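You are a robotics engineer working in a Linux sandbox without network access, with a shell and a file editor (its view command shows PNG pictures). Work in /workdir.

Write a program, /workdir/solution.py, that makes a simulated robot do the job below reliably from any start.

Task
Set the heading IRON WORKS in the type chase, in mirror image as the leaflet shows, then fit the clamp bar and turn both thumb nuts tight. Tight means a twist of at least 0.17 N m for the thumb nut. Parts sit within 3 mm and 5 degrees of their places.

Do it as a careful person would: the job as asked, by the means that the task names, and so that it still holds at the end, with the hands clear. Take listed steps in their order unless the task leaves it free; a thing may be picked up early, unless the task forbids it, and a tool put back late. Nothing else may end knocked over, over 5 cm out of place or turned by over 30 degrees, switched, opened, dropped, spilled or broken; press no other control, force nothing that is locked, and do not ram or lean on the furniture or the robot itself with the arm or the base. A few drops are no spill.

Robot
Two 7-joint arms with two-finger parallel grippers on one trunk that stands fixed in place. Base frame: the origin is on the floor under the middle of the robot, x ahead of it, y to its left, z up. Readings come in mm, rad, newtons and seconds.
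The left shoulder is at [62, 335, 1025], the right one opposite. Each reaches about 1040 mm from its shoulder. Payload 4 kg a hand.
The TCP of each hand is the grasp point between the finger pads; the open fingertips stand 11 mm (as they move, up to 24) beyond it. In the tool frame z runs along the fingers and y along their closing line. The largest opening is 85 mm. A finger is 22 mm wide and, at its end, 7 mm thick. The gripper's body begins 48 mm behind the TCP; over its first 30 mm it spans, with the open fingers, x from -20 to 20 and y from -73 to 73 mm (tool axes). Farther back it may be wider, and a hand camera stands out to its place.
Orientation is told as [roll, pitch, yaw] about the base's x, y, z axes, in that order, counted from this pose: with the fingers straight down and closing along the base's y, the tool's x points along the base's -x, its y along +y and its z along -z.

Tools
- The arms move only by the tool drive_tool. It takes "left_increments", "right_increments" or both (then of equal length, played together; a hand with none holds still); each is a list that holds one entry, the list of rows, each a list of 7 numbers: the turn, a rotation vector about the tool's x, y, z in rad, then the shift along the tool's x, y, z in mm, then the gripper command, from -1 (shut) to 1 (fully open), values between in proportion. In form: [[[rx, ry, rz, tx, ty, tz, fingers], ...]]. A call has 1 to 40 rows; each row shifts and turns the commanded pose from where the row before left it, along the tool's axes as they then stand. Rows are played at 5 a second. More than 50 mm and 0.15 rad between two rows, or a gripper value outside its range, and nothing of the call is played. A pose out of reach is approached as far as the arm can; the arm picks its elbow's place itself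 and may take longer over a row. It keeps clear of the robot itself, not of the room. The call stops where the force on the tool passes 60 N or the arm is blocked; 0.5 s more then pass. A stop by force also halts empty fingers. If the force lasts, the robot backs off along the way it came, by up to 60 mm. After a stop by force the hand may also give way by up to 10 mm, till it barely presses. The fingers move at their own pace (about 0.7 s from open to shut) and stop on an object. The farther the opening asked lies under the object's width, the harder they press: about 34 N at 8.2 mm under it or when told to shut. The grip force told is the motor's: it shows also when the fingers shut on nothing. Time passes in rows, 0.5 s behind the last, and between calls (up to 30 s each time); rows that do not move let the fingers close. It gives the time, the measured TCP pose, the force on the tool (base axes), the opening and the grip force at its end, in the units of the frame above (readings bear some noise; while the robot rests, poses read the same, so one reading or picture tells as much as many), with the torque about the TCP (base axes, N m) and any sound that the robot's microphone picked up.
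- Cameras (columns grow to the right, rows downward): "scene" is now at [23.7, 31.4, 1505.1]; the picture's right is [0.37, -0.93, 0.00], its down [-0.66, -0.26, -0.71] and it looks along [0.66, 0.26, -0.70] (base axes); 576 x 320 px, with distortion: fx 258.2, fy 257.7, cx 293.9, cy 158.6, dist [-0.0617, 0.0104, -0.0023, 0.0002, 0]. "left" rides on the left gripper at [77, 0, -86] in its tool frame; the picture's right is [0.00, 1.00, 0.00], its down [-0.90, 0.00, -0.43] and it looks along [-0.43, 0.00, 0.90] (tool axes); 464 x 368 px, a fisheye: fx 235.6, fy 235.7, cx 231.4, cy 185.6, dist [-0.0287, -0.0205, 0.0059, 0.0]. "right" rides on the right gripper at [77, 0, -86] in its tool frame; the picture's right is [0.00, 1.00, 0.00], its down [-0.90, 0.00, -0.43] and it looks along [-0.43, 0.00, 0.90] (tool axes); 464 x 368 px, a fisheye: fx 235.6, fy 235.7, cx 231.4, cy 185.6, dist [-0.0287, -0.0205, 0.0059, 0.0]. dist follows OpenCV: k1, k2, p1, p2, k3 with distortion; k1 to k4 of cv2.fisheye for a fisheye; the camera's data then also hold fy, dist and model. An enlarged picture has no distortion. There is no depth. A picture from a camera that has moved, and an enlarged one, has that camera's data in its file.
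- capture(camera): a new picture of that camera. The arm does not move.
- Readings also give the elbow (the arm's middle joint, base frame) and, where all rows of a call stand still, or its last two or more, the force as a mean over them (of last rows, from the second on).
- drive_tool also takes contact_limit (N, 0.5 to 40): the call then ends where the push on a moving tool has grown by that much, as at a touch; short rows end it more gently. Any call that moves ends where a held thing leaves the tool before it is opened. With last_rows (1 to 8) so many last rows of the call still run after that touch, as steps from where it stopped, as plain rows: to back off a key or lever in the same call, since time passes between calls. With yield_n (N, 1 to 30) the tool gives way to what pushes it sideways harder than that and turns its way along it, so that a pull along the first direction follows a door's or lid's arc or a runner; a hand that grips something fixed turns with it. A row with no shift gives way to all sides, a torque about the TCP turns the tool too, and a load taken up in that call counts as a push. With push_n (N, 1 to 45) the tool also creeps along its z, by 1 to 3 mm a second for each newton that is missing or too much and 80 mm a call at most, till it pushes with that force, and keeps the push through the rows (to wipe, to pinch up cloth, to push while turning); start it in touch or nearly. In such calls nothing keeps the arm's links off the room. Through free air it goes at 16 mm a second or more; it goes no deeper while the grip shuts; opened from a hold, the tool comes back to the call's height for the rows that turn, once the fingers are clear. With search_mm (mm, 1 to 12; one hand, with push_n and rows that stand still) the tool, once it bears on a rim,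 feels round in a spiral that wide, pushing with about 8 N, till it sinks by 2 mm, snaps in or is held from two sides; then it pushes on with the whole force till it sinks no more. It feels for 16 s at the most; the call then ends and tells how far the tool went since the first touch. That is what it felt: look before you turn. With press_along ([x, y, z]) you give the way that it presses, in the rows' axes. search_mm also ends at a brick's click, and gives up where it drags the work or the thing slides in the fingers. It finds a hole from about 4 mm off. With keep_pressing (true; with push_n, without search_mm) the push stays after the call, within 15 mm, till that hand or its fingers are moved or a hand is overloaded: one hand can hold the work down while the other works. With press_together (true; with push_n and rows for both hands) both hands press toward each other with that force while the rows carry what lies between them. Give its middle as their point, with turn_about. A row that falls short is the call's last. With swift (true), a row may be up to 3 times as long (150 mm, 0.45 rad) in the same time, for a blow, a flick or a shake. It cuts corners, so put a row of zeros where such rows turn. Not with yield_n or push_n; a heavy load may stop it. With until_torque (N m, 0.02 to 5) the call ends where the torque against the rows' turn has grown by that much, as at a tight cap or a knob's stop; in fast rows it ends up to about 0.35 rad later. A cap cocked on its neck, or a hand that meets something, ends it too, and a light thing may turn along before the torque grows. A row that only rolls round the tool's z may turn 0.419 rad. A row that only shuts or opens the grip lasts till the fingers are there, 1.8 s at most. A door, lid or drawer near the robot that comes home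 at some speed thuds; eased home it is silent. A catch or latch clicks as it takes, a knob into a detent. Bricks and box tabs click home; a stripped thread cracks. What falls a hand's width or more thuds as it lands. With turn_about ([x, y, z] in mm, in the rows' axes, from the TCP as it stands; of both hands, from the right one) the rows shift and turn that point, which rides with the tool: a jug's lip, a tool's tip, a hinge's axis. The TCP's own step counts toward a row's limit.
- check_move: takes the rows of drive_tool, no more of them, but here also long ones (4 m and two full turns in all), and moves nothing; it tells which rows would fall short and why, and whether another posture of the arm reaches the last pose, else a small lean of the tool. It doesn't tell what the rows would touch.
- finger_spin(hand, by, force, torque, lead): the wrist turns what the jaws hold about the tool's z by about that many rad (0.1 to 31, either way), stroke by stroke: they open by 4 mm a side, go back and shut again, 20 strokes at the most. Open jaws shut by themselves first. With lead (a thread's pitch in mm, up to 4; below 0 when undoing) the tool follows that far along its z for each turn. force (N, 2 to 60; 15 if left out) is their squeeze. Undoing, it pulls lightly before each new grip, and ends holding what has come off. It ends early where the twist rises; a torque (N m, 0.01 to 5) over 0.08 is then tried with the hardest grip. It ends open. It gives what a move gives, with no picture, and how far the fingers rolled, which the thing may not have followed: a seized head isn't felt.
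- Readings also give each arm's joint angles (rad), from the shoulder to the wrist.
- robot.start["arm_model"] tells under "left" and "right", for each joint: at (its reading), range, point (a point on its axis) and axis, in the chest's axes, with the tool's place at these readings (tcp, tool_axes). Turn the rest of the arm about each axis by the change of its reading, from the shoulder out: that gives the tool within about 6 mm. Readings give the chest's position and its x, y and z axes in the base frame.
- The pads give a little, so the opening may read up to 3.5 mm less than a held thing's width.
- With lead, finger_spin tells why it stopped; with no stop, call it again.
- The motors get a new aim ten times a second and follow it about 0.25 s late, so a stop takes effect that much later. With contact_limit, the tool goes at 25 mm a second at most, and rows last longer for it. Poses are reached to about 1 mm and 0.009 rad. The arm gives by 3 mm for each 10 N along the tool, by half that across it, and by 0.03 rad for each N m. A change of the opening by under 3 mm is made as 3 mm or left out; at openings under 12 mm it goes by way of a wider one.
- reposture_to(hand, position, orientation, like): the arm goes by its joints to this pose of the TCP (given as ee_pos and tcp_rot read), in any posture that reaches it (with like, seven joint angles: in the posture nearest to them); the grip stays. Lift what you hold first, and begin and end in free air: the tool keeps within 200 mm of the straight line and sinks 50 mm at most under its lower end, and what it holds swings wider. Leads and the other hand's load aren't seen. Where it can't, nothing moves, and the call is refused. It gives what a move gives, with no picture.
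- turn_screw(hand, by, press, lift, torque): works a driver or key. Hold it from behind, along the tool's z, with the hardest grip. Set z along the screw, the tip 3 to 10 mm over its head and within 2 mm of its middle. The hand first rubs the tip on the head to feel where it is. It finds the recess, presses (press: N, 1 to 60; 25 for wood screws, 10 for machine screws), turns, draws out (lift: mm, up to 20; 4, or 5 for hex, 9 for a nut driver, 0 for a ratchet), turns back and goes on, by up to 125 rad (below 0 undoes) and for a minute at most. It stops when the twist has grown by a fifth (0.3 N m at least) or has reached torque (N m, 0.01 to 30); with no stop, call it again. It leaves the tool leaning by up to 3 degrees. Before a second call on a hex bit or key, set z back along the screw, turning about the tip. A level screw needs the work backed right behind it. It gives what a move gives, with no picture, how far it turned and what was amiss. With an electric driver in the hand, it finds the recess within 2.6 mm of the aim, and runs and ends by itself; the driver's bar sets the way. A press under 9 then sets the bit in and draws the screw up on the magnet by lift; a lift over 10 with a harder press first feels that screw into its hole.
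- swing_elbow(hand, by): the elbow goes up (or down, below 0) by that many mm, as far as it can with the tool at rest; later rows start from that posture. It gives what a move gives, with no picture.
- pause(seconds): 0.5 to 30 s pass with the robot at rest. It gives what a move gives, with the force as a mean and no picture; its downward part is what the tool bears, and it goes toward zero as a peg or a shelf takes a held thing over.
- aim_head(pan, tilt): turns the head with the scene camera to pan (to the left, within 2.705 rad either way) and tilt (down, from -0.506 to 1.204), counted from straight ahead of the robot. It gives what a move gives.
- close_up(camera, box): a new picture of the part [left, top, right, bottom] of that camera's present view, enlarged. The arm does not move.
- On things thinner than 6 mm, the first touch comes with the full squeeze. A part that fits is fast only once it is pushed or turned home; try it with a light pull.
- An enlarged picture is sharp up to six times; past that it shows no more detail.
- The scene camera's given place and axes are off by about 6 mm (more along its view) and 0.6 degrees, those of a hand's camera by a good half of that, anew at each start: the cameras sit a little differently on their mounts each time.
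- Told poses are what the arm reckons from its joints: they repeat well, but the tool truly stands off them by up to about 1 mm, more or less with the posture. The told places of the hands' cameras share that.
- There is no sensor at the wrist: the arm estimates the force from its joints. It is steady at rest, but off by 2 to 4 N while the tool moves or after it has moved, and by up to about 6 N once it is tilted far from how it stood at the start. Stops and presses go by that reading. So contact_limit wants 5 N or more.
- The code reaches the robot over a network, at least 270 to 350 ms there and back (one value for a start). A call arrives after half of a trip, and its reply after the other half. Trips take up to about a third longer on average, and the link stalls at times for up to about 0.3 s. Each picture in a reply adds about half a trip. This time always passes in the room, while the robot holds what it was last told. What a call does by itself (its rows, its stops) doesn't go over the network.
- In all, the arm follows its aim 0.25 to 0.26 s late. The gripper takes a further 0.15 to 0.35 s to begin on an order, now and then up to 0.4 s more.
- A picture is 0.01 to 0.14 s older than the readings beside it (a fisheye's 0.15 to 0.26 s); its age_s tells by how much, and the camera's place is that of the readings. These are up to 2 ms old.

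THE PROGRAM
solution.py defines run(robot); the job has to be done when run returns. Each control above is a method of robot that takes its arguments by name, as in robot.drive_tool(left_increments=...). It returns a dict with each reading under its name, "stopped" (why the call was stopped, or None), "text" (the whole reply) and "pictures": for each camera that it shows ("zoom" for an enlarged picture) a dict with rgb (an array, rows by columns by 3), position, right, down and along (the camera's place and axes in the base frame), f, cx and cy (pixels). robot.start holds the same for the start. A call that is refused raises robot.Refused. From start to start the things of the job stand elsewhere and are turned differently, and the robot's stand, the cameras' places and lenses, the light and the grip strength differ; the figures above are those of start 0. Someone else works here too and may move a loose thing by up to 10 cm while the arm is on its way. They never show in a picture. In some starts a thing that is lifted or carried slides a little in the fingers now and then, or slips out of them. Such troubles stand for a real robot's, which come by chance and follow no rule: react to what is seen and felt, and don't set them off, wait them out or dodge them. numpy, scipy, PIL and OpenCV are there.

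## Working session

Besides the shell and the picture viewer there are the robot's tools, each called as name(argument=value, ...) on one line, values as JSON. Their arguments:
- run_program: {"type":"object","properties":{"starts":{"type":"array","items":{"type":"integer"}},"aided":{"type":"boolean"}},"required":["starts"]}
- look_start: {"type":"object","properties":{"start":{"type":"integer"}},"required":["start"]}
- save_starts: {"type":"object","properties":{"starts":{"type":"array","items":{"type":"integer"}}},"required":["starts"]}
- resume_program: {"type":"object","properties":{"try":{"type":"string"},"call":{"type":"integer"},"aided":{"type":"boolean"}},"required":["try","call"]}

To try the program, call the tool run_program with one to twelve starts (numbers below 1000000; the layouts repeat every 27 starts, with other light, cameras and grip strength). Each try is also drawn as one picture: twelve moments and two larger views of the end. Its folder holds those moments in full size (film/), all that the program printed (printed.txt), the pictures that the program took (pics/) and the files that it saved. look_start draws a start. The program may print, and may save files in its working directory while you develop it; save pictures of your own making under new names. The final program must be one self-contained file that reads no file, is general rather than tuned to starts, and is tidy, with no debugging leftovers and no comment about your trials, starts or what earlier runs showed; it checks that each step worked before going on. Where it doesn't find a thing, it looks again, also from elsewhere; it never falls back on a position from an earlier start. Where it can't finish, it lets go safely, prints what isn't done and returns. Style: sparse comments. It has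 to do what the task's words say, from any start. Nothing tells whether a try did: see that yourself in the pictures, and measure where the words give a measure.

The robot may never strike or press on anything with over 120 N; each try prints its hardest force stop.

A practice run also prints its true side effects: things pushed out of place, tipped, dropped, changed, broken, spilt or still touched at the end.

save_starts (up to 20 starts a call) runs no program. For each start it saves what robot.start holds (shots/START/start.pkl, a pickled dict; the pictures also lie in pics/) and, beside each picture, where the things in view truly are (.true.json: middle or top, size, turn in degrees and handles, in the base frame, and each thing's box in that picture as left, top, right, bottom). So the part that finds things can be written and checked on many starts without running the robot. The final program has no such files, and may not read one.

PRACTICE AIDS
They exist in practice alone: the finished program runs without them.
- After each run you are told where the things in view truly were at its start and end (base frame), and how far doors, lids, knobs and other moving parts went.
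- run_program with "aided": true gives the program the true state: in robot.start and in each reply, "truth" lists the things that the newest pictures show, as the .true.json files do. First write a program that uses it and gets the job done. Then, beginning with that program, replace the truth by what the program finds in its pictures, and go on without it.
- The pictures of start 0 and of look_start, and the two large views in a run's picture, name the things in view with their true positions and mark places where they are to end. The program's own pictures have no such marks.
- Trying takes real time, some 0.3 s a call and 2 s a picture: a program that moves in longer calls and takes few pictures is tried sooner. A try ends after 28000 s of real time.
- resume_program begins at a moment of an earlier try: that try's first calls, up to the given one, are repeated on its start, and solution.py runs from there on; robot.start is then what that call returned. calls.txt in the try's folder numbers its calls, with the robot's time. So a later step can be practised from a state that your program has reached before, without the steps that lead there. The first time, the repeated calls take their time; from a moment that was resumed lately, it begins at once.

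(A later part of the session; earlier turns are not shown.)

resume_program(try="018_start114", call=298, aided=true)

```text
start 114: the program ran to its end; ended at 1077 s after 41 calls; force stops 0; side effects: none; picture: runs/023_start114/film.png
truly, at the start (base frame, mm): type chase middle [694.0, 283.0, 755.0], turned 93.0 degrees; spacing block middle [820.0, 5.0, 749.0], turned -117.0 degrees; letter i block middle [802.0, 415.0, 752.0], turned 86.0 degrees; letter r block middle [713.0, 427.0, 752.0], turned 65.0 degrees; letter o block middle [622.0, -36.0, 752.0], turned -65.0 degrees; letter n block middle [556.0, 368.0, 752.0], turned -165.0 degrees; spacing block middle [664.0, 441.0, 749.0], turned -2.0 degrees; letter w block middle [637.0, 72.0, 752.0], turned -125.0 degrees; letter o block middle [688.0, 636.0, 752.0], turned -46.0 degrees; letter r block middle [787.0, 63.0, 752.0], turned -11.0 degrees; letter k block middle [562.0, 305.0, 752.0], turned 160.0 degrees; letter s block middle [683.0, 490.0, 752.0], turned -178.0 degrees; clamp bar middle [719.0, -183.0, 745.0], turned -134.0 degrees; thumb nut middle [658.0, 148.0, 746.0], turned -25.0 degrees; thumb nut middle [566.0, 143.0, 746.0], turned 167.0 degrees; letter e block middle [690.0, 560.0, 752.0], turned -90.0 degrees
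truly, at the end (base frame, mm): type chase middle [694.0, 283.0, 755.0], turned 93.0 degrees; spacing block middle [673.0, 249.0, 759.0], turned -87.0 degrees; letter i block middle [668.0, 342.0, 762.0], turned -87.0 degrees; letter r block middle [669.0, 324.0, 762.0], turned 93.0 degrees; letter o block middle [714.0, 321.0, 762.0], turned -87.0 degrees; letter n block middle [672.0, 273.0, 762.0], turned -87.0 degrees; spacing block middle [667.0, 358.0, 759.0], turned 93.0 degrees; letter w block middle [712.0, 352.0, 762.0], turned 93.0 degrees; letter o block middle [670.0, 300.0, 762.0], turned -87.0 degrees; letter r block middle [716.0, 297.0, 762.0], turned 93.0 degrees; letter k block middle [717.0, 274.0, 762.0], turned 93.0 degrees; letter s block middle [718.0, 252.0, 762.0], turned 93.0 degrees; clamp bar middle [698.0, 217.0, 755.0], turned 93.0 degrees; thumb nut middle [668.0, 207.0, 766.0], turned -21.0 degrees; thumb nut middle [566.0, 143.0, 746.0], turned 167.0 degrees; slide leaflet middle [956.0, 25.0, 873.0], turned 90.0 degrees
[{'name': 'thumb nut', 'centre': [668.0, 207.0, 767.0], 'size': [24.0, 24.0, 12.0], 'yaw': 4.0, 'tilt': 0, 'foot_top_z': [761.0, 773.0]}]
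0.05 761.9 6.074 4 the twist at the wrist rose to the torque asked for -0.979 [(8.0, 766.0)] []
0.05 775.9 0.017 2 the twist at the wrist rose to the torque asked for -0.96 [(6.0, 766.0)] []
0.08 789.6 0.017 2 the twist at the wrist rose to the torque asked for -0.927 [(3.0, 766.0)] []
0.12 803.6 0.017 2 the twist at the wrist rose to the torque asked for -0.892 [(1.0, 766.0)] []
0.17 817.5 0.035 2 the twist at the wrist rose to the torque asked for -0.819 [(-3.0, 766.0)] []
0.22 831.1 0.017 2 the twist at the wrist rose to the torque asked for -0.752 [(-7.0, 766.0)] []
0.3 844.7 0.035 2 the twist at the wrist rose to the torque asked for -0.661 [(-12.0, 766.0)] []
0.3 858.5 0.017 2 the twist at the wrist rose to the torque asked for -0.618 [(-13.0, 766.0)] []
0.4 912.2 7.208 6 the twist at the wrist rose to the torque asked for 0.36 [(-16.0, 766.0)] []
0.4 941.7 3.019 4 the twist at the wrist rose to the torque asked for 0.386 [(-17.0, 766.0)] []
0.6 1005.9 12.217 6 None 2.834 [(-19.0, 766.0)] []
1.0 1073.2 13.963 5 None 2.707 [(-21.0, 766.0)] []
```

```bash
cd /workdir; ls; wc -l src/*; cp -r src src_v3; cat src/f_job.py
```

```text
dev
pics
runs
shots
solution.py
src
src_v1
src_v2
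start0
summ.py
summ.txt
v.png
v2.png
  302 src/a_geom.py
  549 src/b_vision.py
  158 src/c_arm.py
  282 src/d_job.py
  288 src/e_hands.py
  343 src/f_job.py
 1922 total
# ---------------------------------------------------------------- the job

class Job(Handler):
    def __init__(self, robot):
        super().__init__(robot)
        self.drawn = np.zeros(3)

    def run(self):
        for _ in range(5 * len(STEPS)):
            if not self.todo or self.setbacks > 9:
                break
            step = self.todo[0]
            try:
                if self.table is None:
                    self.survey()
                self.put_right()
                if step is self.todo[0]:
                    self.fit(step)
                    self.done.add(step)
                    self.setbacks = 0
                    self.disturbed = self.todo[:1] == [BAR]
            except (Trouble, self.robot.Refused) as trouble:
                print(f"{step.name}: {trouble}; trying again")
                self.setbacks += 1
            except DeadEnd as trouble:
                print(f"{step.name}: {trouble}")
                break

    def finish(self):
        """Lets go, checks the whole work once more and takes the hands away."""
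        for action in (self.empty_hand, self.put_chase_back, self.inspect, lambda: self.park(self.active or self.left)):
            try:
                action()
            except (Trouble, self.robot.Refused) as trouble:
                print(trouble)
        print("Not done: " + ", ".join(step.name for step in self.todo) if self.todo else "All is set and tight.")

    def inspect(self):
        if self.done:
            views = self.look_over_chase()
            for step in set(self.done):
                part = self.measure(step, views)
                if part is None or norm(self.offset(step, part)) > 3:
                    self.done.remove(step)

    # ------------------------------------------------------------ putting things right

    def empty_hand(self):
        if self.held:
            pose = self.free_place(self.held, self.grasp, face_up(self.held))
            if pose is None:
                raise Trouble("there is no room to put it down")
            self.put_down(pose)

    def put_right(self):
        """Deals with whatever is held, lost or astray in the chase."""
        self.empty_hand()
        for _ in range(2 * len(STEPS)):
            self.find_lost()
            strays = [part for part in self.loose if self.on_chase(part)]
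            if strays:
                self.shift(max(strays, key=lambda part: 5 * part.centre[2] - apply(inv(self.chase), part.centre)[0]))
                self.disturbed = True
            elif self.disturbed:
                self.take_stock()
            else:
                return

    def look_over_chase(self):
        for _ in range(2):
            views = list(itertools.islice(self.look_from_sides(self.spot(self.chase, 20), 0.5), 2))
            if self.track_chase(views):
                return views
            self.find_chase()
        raise Trouble("the chase is not to be seen")

    def take_stock(self):
        """Checks the type that is set; closes gaps in it, and takes back the steps of what has left its channel."""
        views = self.look_over_chase()
        self.disturbed = False
        for line in TYPE_LINES if BAR not in self.done else ():
            line = [step for step in line if step in self.done]
            parts = [self.measure(step, views) or self.measure(step, views, 70) for step in line]
            if None in parts:
                for step, part in list(zip(line, parts))[parts.index(None):]:
                    self.done.remove(step)
                    if part:
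                        self.loose.append(part)
                    else:
                        self.lose(Part(step.kind, self.chase @ step.place))
            elif parts:
                self.close_gap(line[-1], parts[-1])

    # ------------------------------------------------------------ bringing the chase within reach

    def chase_in_reach(self, chase, margin=0.0):
        away = chase[:3, 3] - self.left.shoulder
        chase = shifted(chase, margin * away * [1, 1, 0] / norm(away[:2]))
        return all(self.fitting_grips(step, chase)[1] for step in self.todo)

    def draw_chase_near(self):
        arm = self.left
        toward = arm.bearing(self.chase[:3, 3]) + PI
        plans = []
        for angle in toward + np.arange(-4, 5) / 5:
            ways = (d * np.array([np.cos(angle), np.sin(angle), 0]) for d in range(10, 200, 4))
            way = next((w for w in ways if self.chase_in_reach(shifted(self.chase, w), 8)), None)
            if way is not None:
                swept = [(shifted(self.chase, t * way), SHAPES["chase"].box) for t in (0.3, 0.65, 1)]
                blockers = [part for part in self.loose if any(
                    box_distance(apply(inv(pose), part.centre), box) < norm(part.shape.size[:2]) / 2 + 8
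                    for pose, box in swept)]
                cost = norm(way) + sum(4 if part.kind in NEEDED else 500 for part in blockers)
                plans.append((cost, way, swept, blockers))
        if not plans:
            raise Trouble("the chase cannot be brought within reach")
        _, way, swept, blockers = min(plans, key=lambda plan: plan[0])
        if blockers:
            return self.shift(blockers[0], keep_off=swept)
        options = [(abs(x) / 20 + abs(y) / 15 + 10 * abs(lean), arm,
                    pinch(width, x, y, FLOOR + 2 + 11 * abs(lean), yaw, lean), width)
                   for y, width in ((0, 14.5), (46.3, 17.4), (-46.3, 17.4)) for x in range(-25, 70, 15)
                   for yaw in (0, PI) for lean in (0, 0.2, -0.2, 0.4, -0.4)]
        options += [(8 + 10 * abs(lean), arm, pinch(14, WALL + 7, y, FLOOR + 2 + 11 * abs(lean), yaw, lean), 14)
                    for y in (LINE_Y, -LINE_Y) for yaw in (PI / 2, -PI / 2) for lean in (0, 0.2, -0.2)]
        obstacles = [part.solid for part in self.loose] + self.fitted()
        for grasp in self.workable(Part("chase", self.chase), options, obstacles, 40):
            end = shifted(self.chase @ grasp.grip, way)
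            if arm.slack(end) > 0 and self.clearance(end, grasp.width + 8, obstacles) > 1:
                return self.drag_chase(grasp, way)
        raise Trouble("the chase cannot be gripped")

    def drag_chase(self, grasp, way):
        arm = grasp.arm
        self.go(arm, raised(self.chase @ grasp.grip, HOVER), grasp.width + 10)
        if not self.track_chase([arm.look_round(self.spot(self.chase), 0.6)]):
            return self.find_chase()
        hand = self.chase @ grasp.grip
        arm.move(raised(hand, 22), settle=1)
        self.disturbed = True
        if arm.drive(hand, contact_limit=8) and arm.pose[2, 3] > hand[2, 3] + 2:
            raise Trouble("the fingers met something over the chase")
        arm.fingers(0)
        if abs(arm.opening - grasp.width) < 3:
            arm.drive(shifted(hand, way * (1 + 2 / norm(way))), shifted(hand, way), step=6.0)
            way = (arm.pose[:3, 3] - hand[:3, 3]) * [1, 1, 0]
            self.chase, self.drawn = shifted(self.chase, way), self.drawn + way
        arm.fingers(grasp.width + 8)
        self.go(arm, raised(arm.aim, HOVER + 20), grasp.width + 8)
        if not self.track_chase([arm.look_round(self.spot(self.chase), 0.6)]):
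            self.find_chase()
        self.disturbed = False

    def put_chase_back(self):
        """Pushes the finished chase back, along its own axes, to near where it stood."""
        arm = self.left
        for k in (0, 1) if not self.todo else ():
            length = self.drawn @ self.chase[:3, k]
            if abs(length) > 25:
                out = np.sign(length) * self.chase[:3, k]
                tips = shifted(self.chase @ flat(z=4, yaw=k * PI / 2), (SHAPES["chase"].size[k] / 2 + 21) * out)
                hand = self.shut_hand_at(tips, 50)
                if not arm.drive(hand, contact_limit=8):
                    arm.drive(shifted(hand, -abs(length) * out), contact_limit=40, step=2.0)
                    self.chase = shifted(self.chase, min(0, (arm.pose - hand)[:3, 3] @ out + 10) * out)
                    arm.move(shifted(arm.pose, 8 * out))
                self.look_over_chase()

    # ------------------------------------------------------------ fitting

    def fit(self, step):
        for _ in range(12):
            if self.chase_in_reach(self.chase, 0 if self.done else 5):
                break
            self.draw_chase_near()
            self.find_lost()
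        self.take(step)
        seen = self.inspect_hold()
        self.carry(self.chase @ step.place)
        self.line_up(seen)
        self.disturbed = True
        dict(bar=self.fit_bar, nut=self.fit_nut).get(step.kind, self.fit_block)(step)

    def look_at_hold(self):
        part = self.held
        return self.left.look(apply(part.pose, corners(np.add(bounds(part.kind), [[-7], [7]]))))

    def pose_in_hand(self, view, pose, spread=(3, 0.4, 3, 0.3, 10, 0.5), **how):
        """The held part's pose in the hand's frame by a picture, starting from such a pose, and how well it fits."""
        middle = view.hand @ flat(z=5 - fingertip(self.grasp.width))
        pose, quality = refine([view], self.held.shape, view.hand @ pose, spread, middle=middle, **how)
        return inv(view.hand) @ pose, quality

    def inspect_hold(self):
        """While the part still stands, learns where along the pads it sits, and how it looks there."""
        view = self.look_at_hold()
        expected = inv(view.hand) @ self.held.pose
        standing, _ = self.pose_in_hand(view, expected, (2, 0.4, 0.05, 0.1, 0.1, 0.5), starts=guesses((-2, 0, 2)))
        seen, quality = self.pose_in_hand(view, standing, starts=guesses(z=(0, -1.5)))
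        if quality < 0.35:
            self.lose(self.release(self.grasp.spare))
            raise Trouble("the fingers hold something else than was expected")
        self.grasp.grip = self.grasp.grip @ flat(x=(expected - standing)[0, 3])
        return seen

    def line_up(self, seen):
        """Allows for any slide of the held part, and checks the chase under it."""
        arm, part, grasp = self.left, self.held, self.grasp
        view = self.look_at_hold()
        same = self.pose_in_hand(view, seen, starts=guesses())
        other = self.pose_in_hand(view, seen, starts=guesses((-3, 0, 3), z=(1, -2, -5), pitch=(-12, 0, 12)))
        now, quality = other if other[1] > same[1] + 0.04 else same
        slide = now @ inv(seen)
        tips = np.array([0, 0, 5 - fingertip(grasp.width)])
        shift, turn = apply(slide, tips) - tips, rotation_vector(slide)[1]
        if quality > 0.35 and (norm(shift) > 1.8 or abs(turn) > 0.07):
            grasp.grip = grasp.grip @ inv(frame(tips + shift * [1, 0, 1], (0, turn, 0)) @ frame(-tips))
            part.pose = arm.pose @ inv(grasp.grip)
        if quality < 0.35 or abs(shift[0]) > 3 or abs(shift[2]) > 5 or abs(turn) > 0.2:
            raise Trouble("it has slid in the fingers")
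        if not self.track_chase([arm.look_round(apply(arm.pose, (-15, 0, -60)), 0.62)], [part.solid]):
            self.disturbed = True
            self.find_chase()
            raise Trouble("the chase is not where it was")

    def at(self, step, x=0.0, y=0.0, z=0.0):
        return self.chase @ flat(x, y, z) @ step.place

    def height(self, step):
        return self.offset(step, self.held)[2]

    def check(self, step):
        """Lifts the hand off the part just fitted, and measures that part."""
        arm, place = self.left, self.at(step)
        arm.move(raised(arm.aim, 35))
        views = [arm.look_round(apply(place, (0, 0, 12)), 0.55)]
        self.track_chase(views, [(place, bounds(step.kind))])
        part = self.measure(step, views) or self.measure(step, self.look_over_chase())
        if part is None:
            self.done.discard(step)
            self.lose(Part(step.kind, place))
            raise Trouble("it is not seen in its place")
        return part

    def fit_block(self, step):
        # Pressing down bends the arm outward, so a block goes in more easily from the robot's side.
        inward = -np.sign(self.chase[:2, 1] @ self.left.wrist(self.chase)[:2])
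        for x, y in ((-3, 0.4 * inward), (-4.5, 1.4 * inward), (-6, -inward)):
            self.bear(self.at(step, x, y, 26), settle=1)
            self.left.arrived()
            self.bear(self.at(step, x, y, 13), contact_limit=8, settle=0)
            if self.height(step) < 17:
                self.bear(self.at(step, x, y, 0.4), contact_limit=22)
            if self.height(step) < 3.5:
                break
        else:
            raise Trouble("it did not go into the channel")
        self.push_along(3 - self.offset(step, self.held)[0], 9)
        self.release(4.0)
        self.close_gap(step, self.check(step))

    def push_along(self, distance, force):
        arm = self.left
        way = distance * self.chase[:3, 0]
        arm.drive(shifted(arm.aim, way), contact_limit=force, step=max(1.0, abs(distance) / 25))

    def shut_hand_at(self, tips, height):
        """Takes the shut fingers to above a pose of their tips, and returns the hand's pose down there."""
        arm = self.left
        hands = [tips @ flat(z=fingertip(0), yaw=yaw) for yaw in (0, PI)]
        hand = max(hands, key=lambda hand: min(self.slack(arm, hand, height), self.room(hand, 0)))
        self.go(arm, raised(hand, height), 0)
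        return hand

    def close_gap(self, step, part):
        """Pushes a line of type up to the end wall by its last block."""
        arm = self.left
        for _ in range(2):
            gap = -self.offset(step, part)[0]
            if gap < 1.5:
                return
            hand = self.shut_hand_at(self.at(step, -gap - part.shape.size[0] / 2 - 13.5, z=5), 45)
            arm.drive(hand, contact_limit=8)
            if arm.pose[2, 3] < hand[2, 3] + 8:
                self.push_along(gap + 5, 14)
                arm.drive(shifted(arm.pose, -2 * self.chase[:3, 0]), settle=0)
            arm.move(raised(arm.aim, 25), settle=0)
            arm.gap = 34.0
            part = self.check(step)

    def fit_bar(self, step):
        arm = self.left
        self.bear(self.at(step, -0.3, z=24), settle=1)
        arm.arrived()
        self.bear(self.at(step, -0.3, z=14.3), contact_limit=8)
        if self.height(step) > 17.5:
            self.bear(push_n=9, search_mm=3)
            arm.aim = arm.pose
        if self.height(step) > 17.5:
            raise Trouble("it did not go over the studs")
        self.release(6.0)
        hand = self.shut_hand_at(self.at(step) @ flat(HOLE_X, 0, 10, PI / 2), 35)
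        arm.drive(raised(hand, -3), contact_limit=15)
        seated = arm.pose[2, 3] < hand[2, 3] + 2
        arm.move(raised(arm.aim, 20), settle=0)
        arm.gap = OPEN
        if not seated:
            self.lose(Part(step.kind, self.at(step)))
            raise Trouble("it does not sit flat")
        self.check(step)

    def fit_nut(self, step):
        self.bear(self.at(step, z=14), settle=1)
        self.left.arrived()
        self.bear(self.at(step, z=5), contact_limit=6, step=2.0)
        self.held = None
        for _ in range(3):
            twist = self.run_down(step)
            if self.offset(step, self.check(step))[2] < 1.5 and twist >= TIGHT:
                return
            self.span_nut(step)
        raise DeadEnd("it does not run down tight")

    def span_nut(self, step):
        """Sets the open fingers round a nut, high enough to stay off the bar while they follow it down."""
        arm = self.left
        arm.move(flat(*self.at(step, z=6 + fingertip(24))[:3, 3], split(arm.aim)[0]))

    def run_down(self, step):
        """Turns a nut down its stud, and returns the twist that it has taken."""
        for _ in range(5):
            stopped = self.left.spin(TORQUE)
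            if stopped:
                told = re.search(r"([\d.]+) N m", stopped)
                return TORQUE if "torque asked" in stopped else float(told[1]) if told else 0.0
            self.span_nut(step)
        return 0.0


def run(robot):
    job = Job(robot)
    job.run()
    job.finish()
```

```bash
cd /workdir; cat src/c_arm.py src/d_job.py
```

```text
# ---------------------------------------------------------------- the arms

SHOULDERS = dict(left=np.array([62.0, 335, 1025]), right=np.array([62.0, -335, 1025]))
UPPER_ARM, FOREARM, WRIST, STRETCH = 421.0, 314.0, 309.5, 722.0


class Trouble(Exception):
    """Something went wrong that another try may mend."""


class DeadEnd(Exception):
    """Something went wrong for good."""


def split(pose):
    """A hand's pose as its heading and its lean about its own level axes."""
    yaw = np.arctan2(pose[1, 0] - pose[0, 1], pose[0, 0] + pose[1, 1])
    return yaw, rotation_vector(flat(yaw=-yaw) @ pose)


def joined(position, yaw, lean=(0, 0, 0)):
    return flat(*position, yaw) @ frame(turn=lean)


def along(start, end, pose):
    """The pose on the straight way from start to end that is nearest to a pose."""
    way = end[:3, 3] - start[:3, 3]
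    return shifted(end, way * (way @ (pose[:3, 3] - end[:3, 3])) / (way @ way + 1e-9))


class Arm:
    """One arm. Its poses are those of the hand frame, as the hand's camera tells them."""

    def __init__(self, robot, side):
        self.robot, self.side, self.shoulder = robot, side, SHOULDERS[side]
        self.optics = robot.start["pictures"][side]
        self.lens, self.offset = np.zeros(6), np.zeros(3)
        self.read(robot.start)
        self.aim, self.gap = self.pose, min(self.opening, OPEN)

    def read(self, reply):
        self.reply = reply
        roll, pitch, yaw = reply[self.side + "_tcp_rot"]
        self.told = (flat(*reply[self.side + "_ee_pos"], yaw) @ frame(turn=(0, pitch, 0)) @ frame(turn=(roll, 0, 0)))
        self.opening = reply[self.side + "_opening"]
        self.squeeze = reply[self.side + "_finger_force"]
        self.force = np.array(reply[self.side + "_ft_force"])
        self.roll = reply[self.side + "_joint angles"][6]
        return reply["stopped"]

    @property
    def pose(self):
        return shifted(self.told, self.offset)

    def wrist(self, pose):
        return apply(pose, (0, 0, WRIST)) - self.shoulder

    def bearing(self, point):
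        return np.arctan2(point[1] - self.shoulder[1], point[0] - self.shoulder[0])

    def twist(self, pose):
        """About how far the last joint stands from the middle of its range."""
        return wrap(split(pose)[0] - self.bearing(pose[:3, 3]) + PI)

    def slack(self, pose):
        """Positive where the arm reaches a pose with some room in every joint."""
        wrist = self.wrist(pose)
        distance = norm(wrist)
        cosine = (FOREARM ** 2 + distance ** 2 - UPPER_ARM ** 2) / (2 * FOREARM * distance)
        dip = np.arccos(np.clip(cosine, -1, 1)) - np.arcsin(wrist[2] / distance)
        bend = np.arctan2(pose[2, 2], -pose[:2, 2] @ wrist[:2] / norm(wrist[:2])) - dip
        return min(STRETCH - distance, 100 * (bend - 0.35), 100 * (PI - 0.45 - abs(self.twist(pose))))

    def drawn_in(self, pose):
        wrist = self.wrist(pose)
        level = np.sqrt((STRETCH + 5) ** 2 - wrist[2] ** 2)
        return shifted(pose, -wrist * [1, 1, 0] * max(0, 1 - level / norm(wrist[:2])))

    def path(self, targets, step, turn):
        """The poses on the way through the targets, turning the way that the last joint has room for."""
        poses = [self.aim]
        sign = -1 if self.side == "left" else 1
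        twist = sign * self.roll + wrap(self.twist(self.aim) - sign * self.roll)
        for target in targets:
            (yaw, lean), (_, end_lean) = split(poses[-1]), split(target)
            start, way = poses[-1][:3, 3], target[:3, 3] - poses[-1][:3, 3]
            swing = self.twist(target) - twist + self.bearing(target[:3, 3]) - self.bearing(start)
            twist = self.twist(target)
            n = int(max(norm(way) / step, (abs(swing) + norm(end_lean - lean)) / turn)) + 1
            poses += [self.drawn_in(joined(start + t * way, yaw + t * swing, lean + t * (end_lean - lean)))
                      for t in np.arange(1, n) / n] + [target]
        return poses

    def drive(self, *targets, step=36.0, turn=0.14, settle=2, **options):
        """Returns why the arm stopped short, or None."""
        changes = [inv(a) @ b for a, b in itertools.pairwise(self.path(targets, step, turn))] + [np.eye(4)] * settle
        rows = [[*rotation_vector(c) * TOOL_AXES, *c[:3, 3] * TOOL_AXES, 2 * self.gap / OPEN - 1] for c in changes]
        for i in range(0, len(rows), 40):
            increments = {self.side + "_increments": [np.array(rows[i:i + 40]).tolist()]}
            stopped = self.read(self.robot.drive_tool(**increments, **options))
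            if stopped:
                on_line = targets and "row's line" in stopped
                self.aim = along(self.aim, targets[0], self.pose) if on_line else self.pose
                return stopped
        self.aim = targets[-1] if targets else self.aim

    def arrived(self):
        """After a move through free air: evens out the aim with the reading, and tells whether they agree."""
        miss = inv(self.aim) @ self.pose
        shift, turn = miss[:3, 3], rotation_vector(miss)
        self.aim = self.aim @ frame(0.25 * shift, 0.25 * turn) if norm(shift) < 3 and norm(turn) < 0.03 else self.pose
        return norm(shift) < 8 and norm(turn) < 0.08

    def move(self, *targets, **options):
        """A move through free air, which has to arrive."""
        stopped = self.drive(*targets, **options)
        if stopped or not self.arrived():
            raise Trouble(f"the {self.side} arm did not get where it was sent ({stopped or 'out of reach'})")

    def fingers(self, gap):
        self.gap = float(np.clip(gap, 0, OPEN))
        self.drive(settle=1)

    def spin(self, torque):
        """Turns what the fingers span down its thread; returns why that ended early, or None."""
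        stopped = self.read(self.robot.finger_spin(hand=self.side, by=25, force=20, torque=torque, lead=PITCH))
        self.aim, self.gap = self.pose, self.opening
        return stopped

    def look(self, points):
        """An enlarged picture that shows these points."""
        q = apply(inv(self.pose @ MOUNT), points)
        radius = norm(q[:, :2], axis=1) + 1e-6
        angle = np.minimum(np.arctan2(radius, q[:, 2]), 0.8)
        angle *= np.polyval([*self.optics["dist"][::-1], 1], angle ** 2)
        uv = q[:, :2] * (angle / radius * self.optics["f"])[:, None] + [self.optics["cx"], self.optics["cy"]]
        box = np.clip([uv.min(0), uv.max(0) + 1], 0, np.array(self.optics["rgb"].shape[1::-1]) - 1)
        view = View(self.robot.close_up(camera=self.side, box=[int(v) for v in box.ravel()])["pictures"]["zoom"], self)
        offset = view.hand[:3, 3] - self.told[:3, 3]
        self.aim, self.offset = shifted(self.aim, offset - self.offset), offset
        return view

    def look_round(self, point, angle):
        """An enlarged picture that spans this angle to each side of a point."""
        camera = self.pose @ MOUNT
        reach = np.tan(angle) * norm(point - camera[:3, 3])
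        return self.look([point + s * reach * camera[:3, k] for k in (0, 1) for s in (1, -1)])

    def viewpoint(self, point, distance, twist=0.0, lean=0.0):
        """A pose with the camera aimed at a point, leaning toward the shoulder as far as the reach needs."""
        bearing = self.bearing(point)
        upright = flat(yaw=bearing + PI + twist)
        upright[:3, 3] = -apply(upright @ MOUNT, (0, 0, distance))
        poses = [frame(point, a * np.array([np.sin(bearing), -np.cos(bearing), 0])) @ upright
                 for a in np.arange(lean, 1.0, 0.03)]
        return next((p for p in poses if norm(self.wrist(p)) < STRETCH - 15), self.drawn_in(poses[-1]))


# ---------------------------------------------------------------- the steps

class Step:
    def __init__(self, kind, place, name):
        self.kind, self.place, self.name = kind, place, name


def leaflet_lines():
    lines = []
    for number, (y, kinds) in enumerate(LINES, 1):
        widths = [SHAPES[kind].size[0] for kind in kinds]
        lines.append([Step(kind, flat(WALL - end + width / 2, y, FLOOR), f"{kind} in line {number}")
                      for kind, width, end in zip(kinds, widths, np.cumsum(widths))])
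    return lines


TYPE_LINES = leaflet_lines()
BAR = Step("bar", flat(STUD_X - HOLE_X, 0, FLOOR), "clamp bar")
NUTS = [Step("nut", flat(STUD_X, s * STUD_Y, FLOOR + 10), f"thumb nut {n}") for n, s in ((1, 1), (2, -1))]
STEPS = [*TYPE_LINES[0], *TYPE_LINES[1], BAR, *NUTS]
NEEDED = {step.kind for step in STEPS}
WORKSPACE = [np.array([690.0, y, 740.0]) for y in (620, 420, 220, 20, -180)]
CARRY, HOVER = 45.0, 60.0
TORQUE, TIGHT = 0.3, 0.2


def chase_with(steps):
    """The shape of the chase with the parts of these steps in it."""
    forme = Shape(SHAPES["chase"].size)
    forme.samples, forme.solids = SHAPES["chase"].samples, list(SHAPES["chase"].solids)
    for step in steps:
        shape, at = SHAPES[step.kind], step.place[:3, 3]
        samples = shape.samples[::2] + np.pad(at, (0, 11))
        samples[:, 13] *= 0.6
        forme.samples = np.vstack([forme.samples, samples])
        forme.solids += [(at + low, at + high) for low, high in shape.solids]
    return forme


# ---------------------------------------------------------------- looking about

class Scene:
    """What is known of the things on the table, and the ways to look at them."""

    def __init__(self, robot):
        self.robot = robot
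        self.left, self.right = Arm(robot, "left"), Arm(robot, "right")
        self.level = WORKSPACE[0][2]
        self.active = self.chase = self.table = self.firm_ground = self.held = None
        self.loose, self.done = [], set()
        self.setbacks = 0

    @property
    def todo(self):
        return [step for step in STEPS if step not in self.done]

    def lacks(self, kind):
        return sum(part.kind == kind for part in self.loose) < sum(step.kind == kind for step in self.todo)

    def fitted(self, but=None):
        return [(self.chase @ step.place, bounds(step.kind)) for step in STEPS if step in self.done - {but}]

    def chase_boxes(self):
        return [(self.chase, box) for box in SHAPES["chase"].solids]

    def obstacles(self, but=None):
        return [part.solid for part in self.loose if part is not but] + self.chase_boxes() + self.fitted()

    def spot(self, pose, height=0.0):
        return np.array([*pose[:2, 3], self.level + height])

    def on_table(self, part):
        return part.upright and abs(part.pose[2, 3] - self.level) < 3

    def on_chase(self, part):
        return not box_distance(apply(inv(self.chase), part.centre) * [1, 1, 0], SHAPES["chase"].box) > 4

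    def use(self, arm):
        if self.active is not arm:
            self.park(self.right if arm is self.left else self.left)
            self.active = arm
        if arm is self.right and not arm.lens.any():
            arm.fingers(OPEN)
            arm.lens = lens_by_pads([self.look_at_pads(arm)])

    def rise(self, arm, height=CARRY + 5):
        lift = self.level + height - apply(arm.aim, hand_points(round(arm.opening)))[:, 2].min()
        if lift > 0:
            arm.move(arm.drawn_in(raised(arm.aim, lift + 3)), settle=0)

    def room(self, hand, opening=OPEN):
        return self.table.room_at(apply(hand, hand_points(round(opening)))).min() if self.table else np.inf

    def clear_way(self, arm, *targets):
        """The targets, with a detour if the hand would swing into what stands at the back of the table."""
        def least_room(way):
            return min(self.room(pose, arm.gap) for pose in arm.path(way, 40, 0.3))

        start, *rest = targets
        ways = [[start, shifted(start, -back * EX), *[shifted(pose, -back * EX) for pose in rest], rest[-1]]
                for back in (40, 80, 120)]
        enough = min(3, self.room(start, arm.gap), self.room(rest[-1], arm.gap)) - 1
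        return next((way for way in [targets] + ways if least_room(way) > enough), ways[-1])

    def go(self, arm, pose, gap=OPEN):
        self.use(arm)
        self.rise(arm)
        if not self.held:
            arm.gap = gap
        arm.move(*self.clear_way(arm, arm.aim, arm.drawn_in(pose))[1:])

    def park(self, arm):
        self.rise(arm)
        point = arm.shoulder + [330, 0.5 * arm.shoulder[1], 35]
        up = arm.drawn_in(raised(arm.aim, np.clip(point[2] - arm.aim[2, 3], 0, 100)))
        arm.move(*self.clear_way(arm, up, flat(*point, arm.bearing(point) + PI)))

    def face(self, point, distance, twist=0.0, lean=0.0, gap=OPEN):
        """Aims the left hand's camera at a point; after a setback, from a slightly different side."""
        pose = self.left.viewpoint(point, distance, twist + 0.2 * np.sin(2.4 * self.setbacks), lean)
        self.go(self.left, shifted(pose, EX * min(0, self.room(pose) - 10)), gap)

    def look_at_pads(self, arm):
        half = arm.opening / 2 + 14
        return arm.look(apply(arm.pose, corners(((-11, -half, -32), (11, half, 32)))))

    def look_from_sides(self, point, angle):
        for twist, lean in ((0.0, 0.0), (2.0, 0.0), (-2.0, 0.0)):
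            self.face(point, 230, twist, lean)
            yield self.left.look_round(point, angle)

    def sweep(self, turn):
        twist, shift = ((0.0, (0, 0, 0)), (0.7, (-50, 60, 0)), (-0.7, (30, -60, 0)))[turn % 3]
        for point in WORKSPACE:
            point = np.array([*point[:2], self.level]) + shift
            self.face(point, 400, twist, 0.44)
            yield self.left.look_round(point, 0.53)

    def aim_of(self, view):
        eye, axis = view.camera[:3, 3], view.camera[:3, 2]
        return flat(*(eye + axis * (self.level - eye[2]) / axis[2]))

    def survey(self):
        views = list(self.sweep(self.setbacks))
        self.level = table_level(views, WORKSPACE)
        found = [part for view in views for part in find(view, "chase", self.aim_of(view), 250, spread=UNKNOWN_HEIGHT)]
        if not found or not self.learn_camera(max(found, key=lambda part: part.score).pose):
            raise Trouble("the chase was not found")
        self.table = Table(views, flat(*WORKSPACE[2][:2], self.level), self.chase)
        for view in views:
            self.note(view, self.aim_of(view), 270)
        spots = [part.centre for part in self.loose] + list(apply(self.chase, corners(bounds("chase"))))
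        self.firm_ground = cv2.convexHull(np.float32(spots)[:, :2].copy())
        for step in STEPS:
            if self.lacks(step.kind):
                self.seek(step.kind)

    def learn_camera(self, chase):
        arm, pads, views = self.left, [], []
        for twist, distance, gap in ((2.0, 230, OPEN), (0.0, 290, 40), (-2.0, 230, OPEN)):
            self.face(apply(chase, (0, 0, 15)), distance, twist, gap=gap)
            views.append(arm.look(apply(chase, 1.15 * corners(bounds("chase")))))
            if twist >= 0:
                pads.append(self.look_at_pads(arm))
        fits = [calibrate(pads, views, flat(*chase[:3, 3], yaw_of(chase) + turn)) for turn in (0, PI)]
        quality, arm.lens, self.chase = max(fits, key=lambda fit: fit[0])
        self.level = self.chase[2, 3]
        return quality > 0.62

    def note(self, view, around, radius):
        """Updates the parts that stand on the table from a picture, and returns those seen in it."""
        cover = [(self.chase, SHAPES["chase"].box)] + self.fitted()
        cover += [part.solid for part in self.loose if not self.on_table(part)]
        seen = distinct([part for sort in ("letter", "spacer", "nut", "bar")
                         for part in find(view, sort, around, radius, cover, self.table) if part.score > 0.55])
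        for part in seen:
            part.pose = flat(*self.spot(part.pose), yaw_of(part.pose))
        self.loose = distinct(self.loose + seen)
        return seen

    def track_chase(self, views, cover=()):
        """Updates the chase's pose from pictures; tells whether it is still about where it was."""
        forme = chase_with([step for step in STEPS if step in self.done])
        cover = [part.solid for part in self.loose if apart(part.pose, self.chase) < 170] + list(cover)
        spread = (5, 5, 0.12, 0.02, 0.02, 10)
        near = refine(views, forme, self.chase, spread, cover, REACHES[2:])
        shifts = np.arange(-9, 10) * 0.8
        far = refine(views, forme, self.chase, spread, cover, (1, 1, 0.7, 0.6), grid=guesses(shifts, shifts, yaw=shifts[3:-3]))
        pose, quality = far if far[1] > near[1] + 0.03 else near
        if quality > 0.45:
            self.chase = flat(*pose[:2, 3], np.clip(pose[2, 3], self.level - 1, self.level + 1), yaw_of(pose))
        return quality > 0.45

    def find_chase(self):
        point = self.spot(self.chase)
        for twist in (0.0, 1.2, -1.2):
            self.face(point, 380, twist, 0.44)
            view = self.left.look_round(point, 0.55)
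            for part in find(view, "chase", flat(*point), 170):
                before = self.chase
                self.chase = flat(*part.pose[:3, 3], yaw_of(before) + wrap(yaw_of(part.pose) - yaw_of(before), PI))
                if self.track_chase([view]):
                    return self.note(view, flat(*point), 250)
                self.chase = before
        raise Trouble("the chase is not to be seen")

    def seek(self, kind, near=None):
        """Looks for a part that stands on the table: round where it was, else all over."""
        for twist in () if near is None else (0.0, 1.3):
            self.face(self.spot(near), 300, twist, 0.44)
            self.note(self.left.look_round(self.spot(near), 0.52), flat(*self.spot(near)), 190)
            if not self.lacks(kind):
                return
        if near is not None and self.locate(kind, near, 75 + 25 * min(self.setbacks // 2, 3)):
            return
        for view in self.sweep(self.setbacks + 1):
            self.note(view, self.aim_of(view), 270)
            for offset in (0 * EX, 140 * EX, -140 * EX, 140 * EY, -140 * EY):
                tile = shifted(self.aim_of(view), offset)
                self.note(self.left.look_round(tile[:3, 3], 0.35), tile, 105)
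            if not self.lacks(kind):
                return
        raise Trouble(f"a {kind} is missing")

    def locate(self, kind, near, radius):
        """Looks from three sides for a part that may lie in any pose; tells whether it was found."""
        point = self.spot(near)
        views = list(self.look_from_sides(point + 15 * EZ, np.arctan((radius + 35) / 230)))
        if apart(near, self.chase) < 170 and not self.track_chase(views):
            self.find_chase()
        solids = [(flat(*point), ((-500, -500, -50), (500, 500, 0)))]
        solids += [(pose, box) for pose, box in self.obstacles() if apart(pose, near) < radius + 160]
        for part in find_fallen(views, kind, point, radius, solids)[:1]:
            if part.score > 0.4:
                if tilt_of(part.pose) < 0.12 and abs(part.pose[2, 3] - self.level) < 4:
                    part.pose = flat(*self.spot(part.pose), yaw_of(part.pose))
                self.loose.append(part)
                return True
        return False

    def recheck(self, part, grasp):
        """Looks at a part from just above its grasp; tells whether it is still there."""
        arm = grasp.arm
        self.go(arm, raised(part.pose @ grasp.grip, HOVER), grasp.width + grasp.spare)
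        view = arm.look_round(part.centre, 0.5)
        self.loose.remove(part)
        if not self.on_table(part):
            pose, quality = refine([view], part.shape, part.pose, (2, 2, 0.1, 0.1, 0.1, 0.1), self.obstacles(),
                                   middle=flat(*part.centre))
            if quality > 0.25:
                part.pose = pose
                self.loose.append(part)
            return quality > 0.25
        for other in self.note(view, part.pose, 65):
            if other.kind == part.kind and apart(other.pose, part.pose) < 20 and other in self.loose:
                turn = wrap(yaw_of(other.pose) - yaw_of(part.pose), part.shape.period)
                part.pose, part.score = flat(*other.pose[:3, 3], yaw_of(part.pose) + turn), other.score
                self.loose[self.loose.index(other)] = part
                return True
        return False

    def measure(self, step, views, slid=8.0):
        """The part at a step's place, if it is there. A block may have slid away from the end wall by so much."""
        place = self.chase @ step.place
        cover = self.chase_boxes() + self.fitted(step) * (slid < 10)
        if step.kind == "nut":
            spread, starts = (0.1, 0.1, 6, 0.1, 0.1, 0.1), guesses(z=range(0, 12, 2))
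        elif step.kind == "bar":
            spread, starts = (1, 1, 0.1, 0.1, 0.1, 1), guesses()
        else:
            xs = np.arange(2, -slid, -2)
            if step.kind in GLYPHS:
                xs = max(xs, key=lambda x: sum(ink_levels(view, step.kind, place @ flat(x))[1] for view in views))
                xs = (xs - 1, xs, xs + 1)
            spread, starts = (slid, 1, 0.1, 0.1, 0.1, 2), guesses(xs)
        part = Part(step.kind, *refine(views, SHAPES[step.kind], place, spread, cover, starts=starts))
        return part if part.score > 0.38 else None

    def offset(self, step, part):
        return (inv(self.chase @ step.place) @ part.pose)[:3, 3]
```

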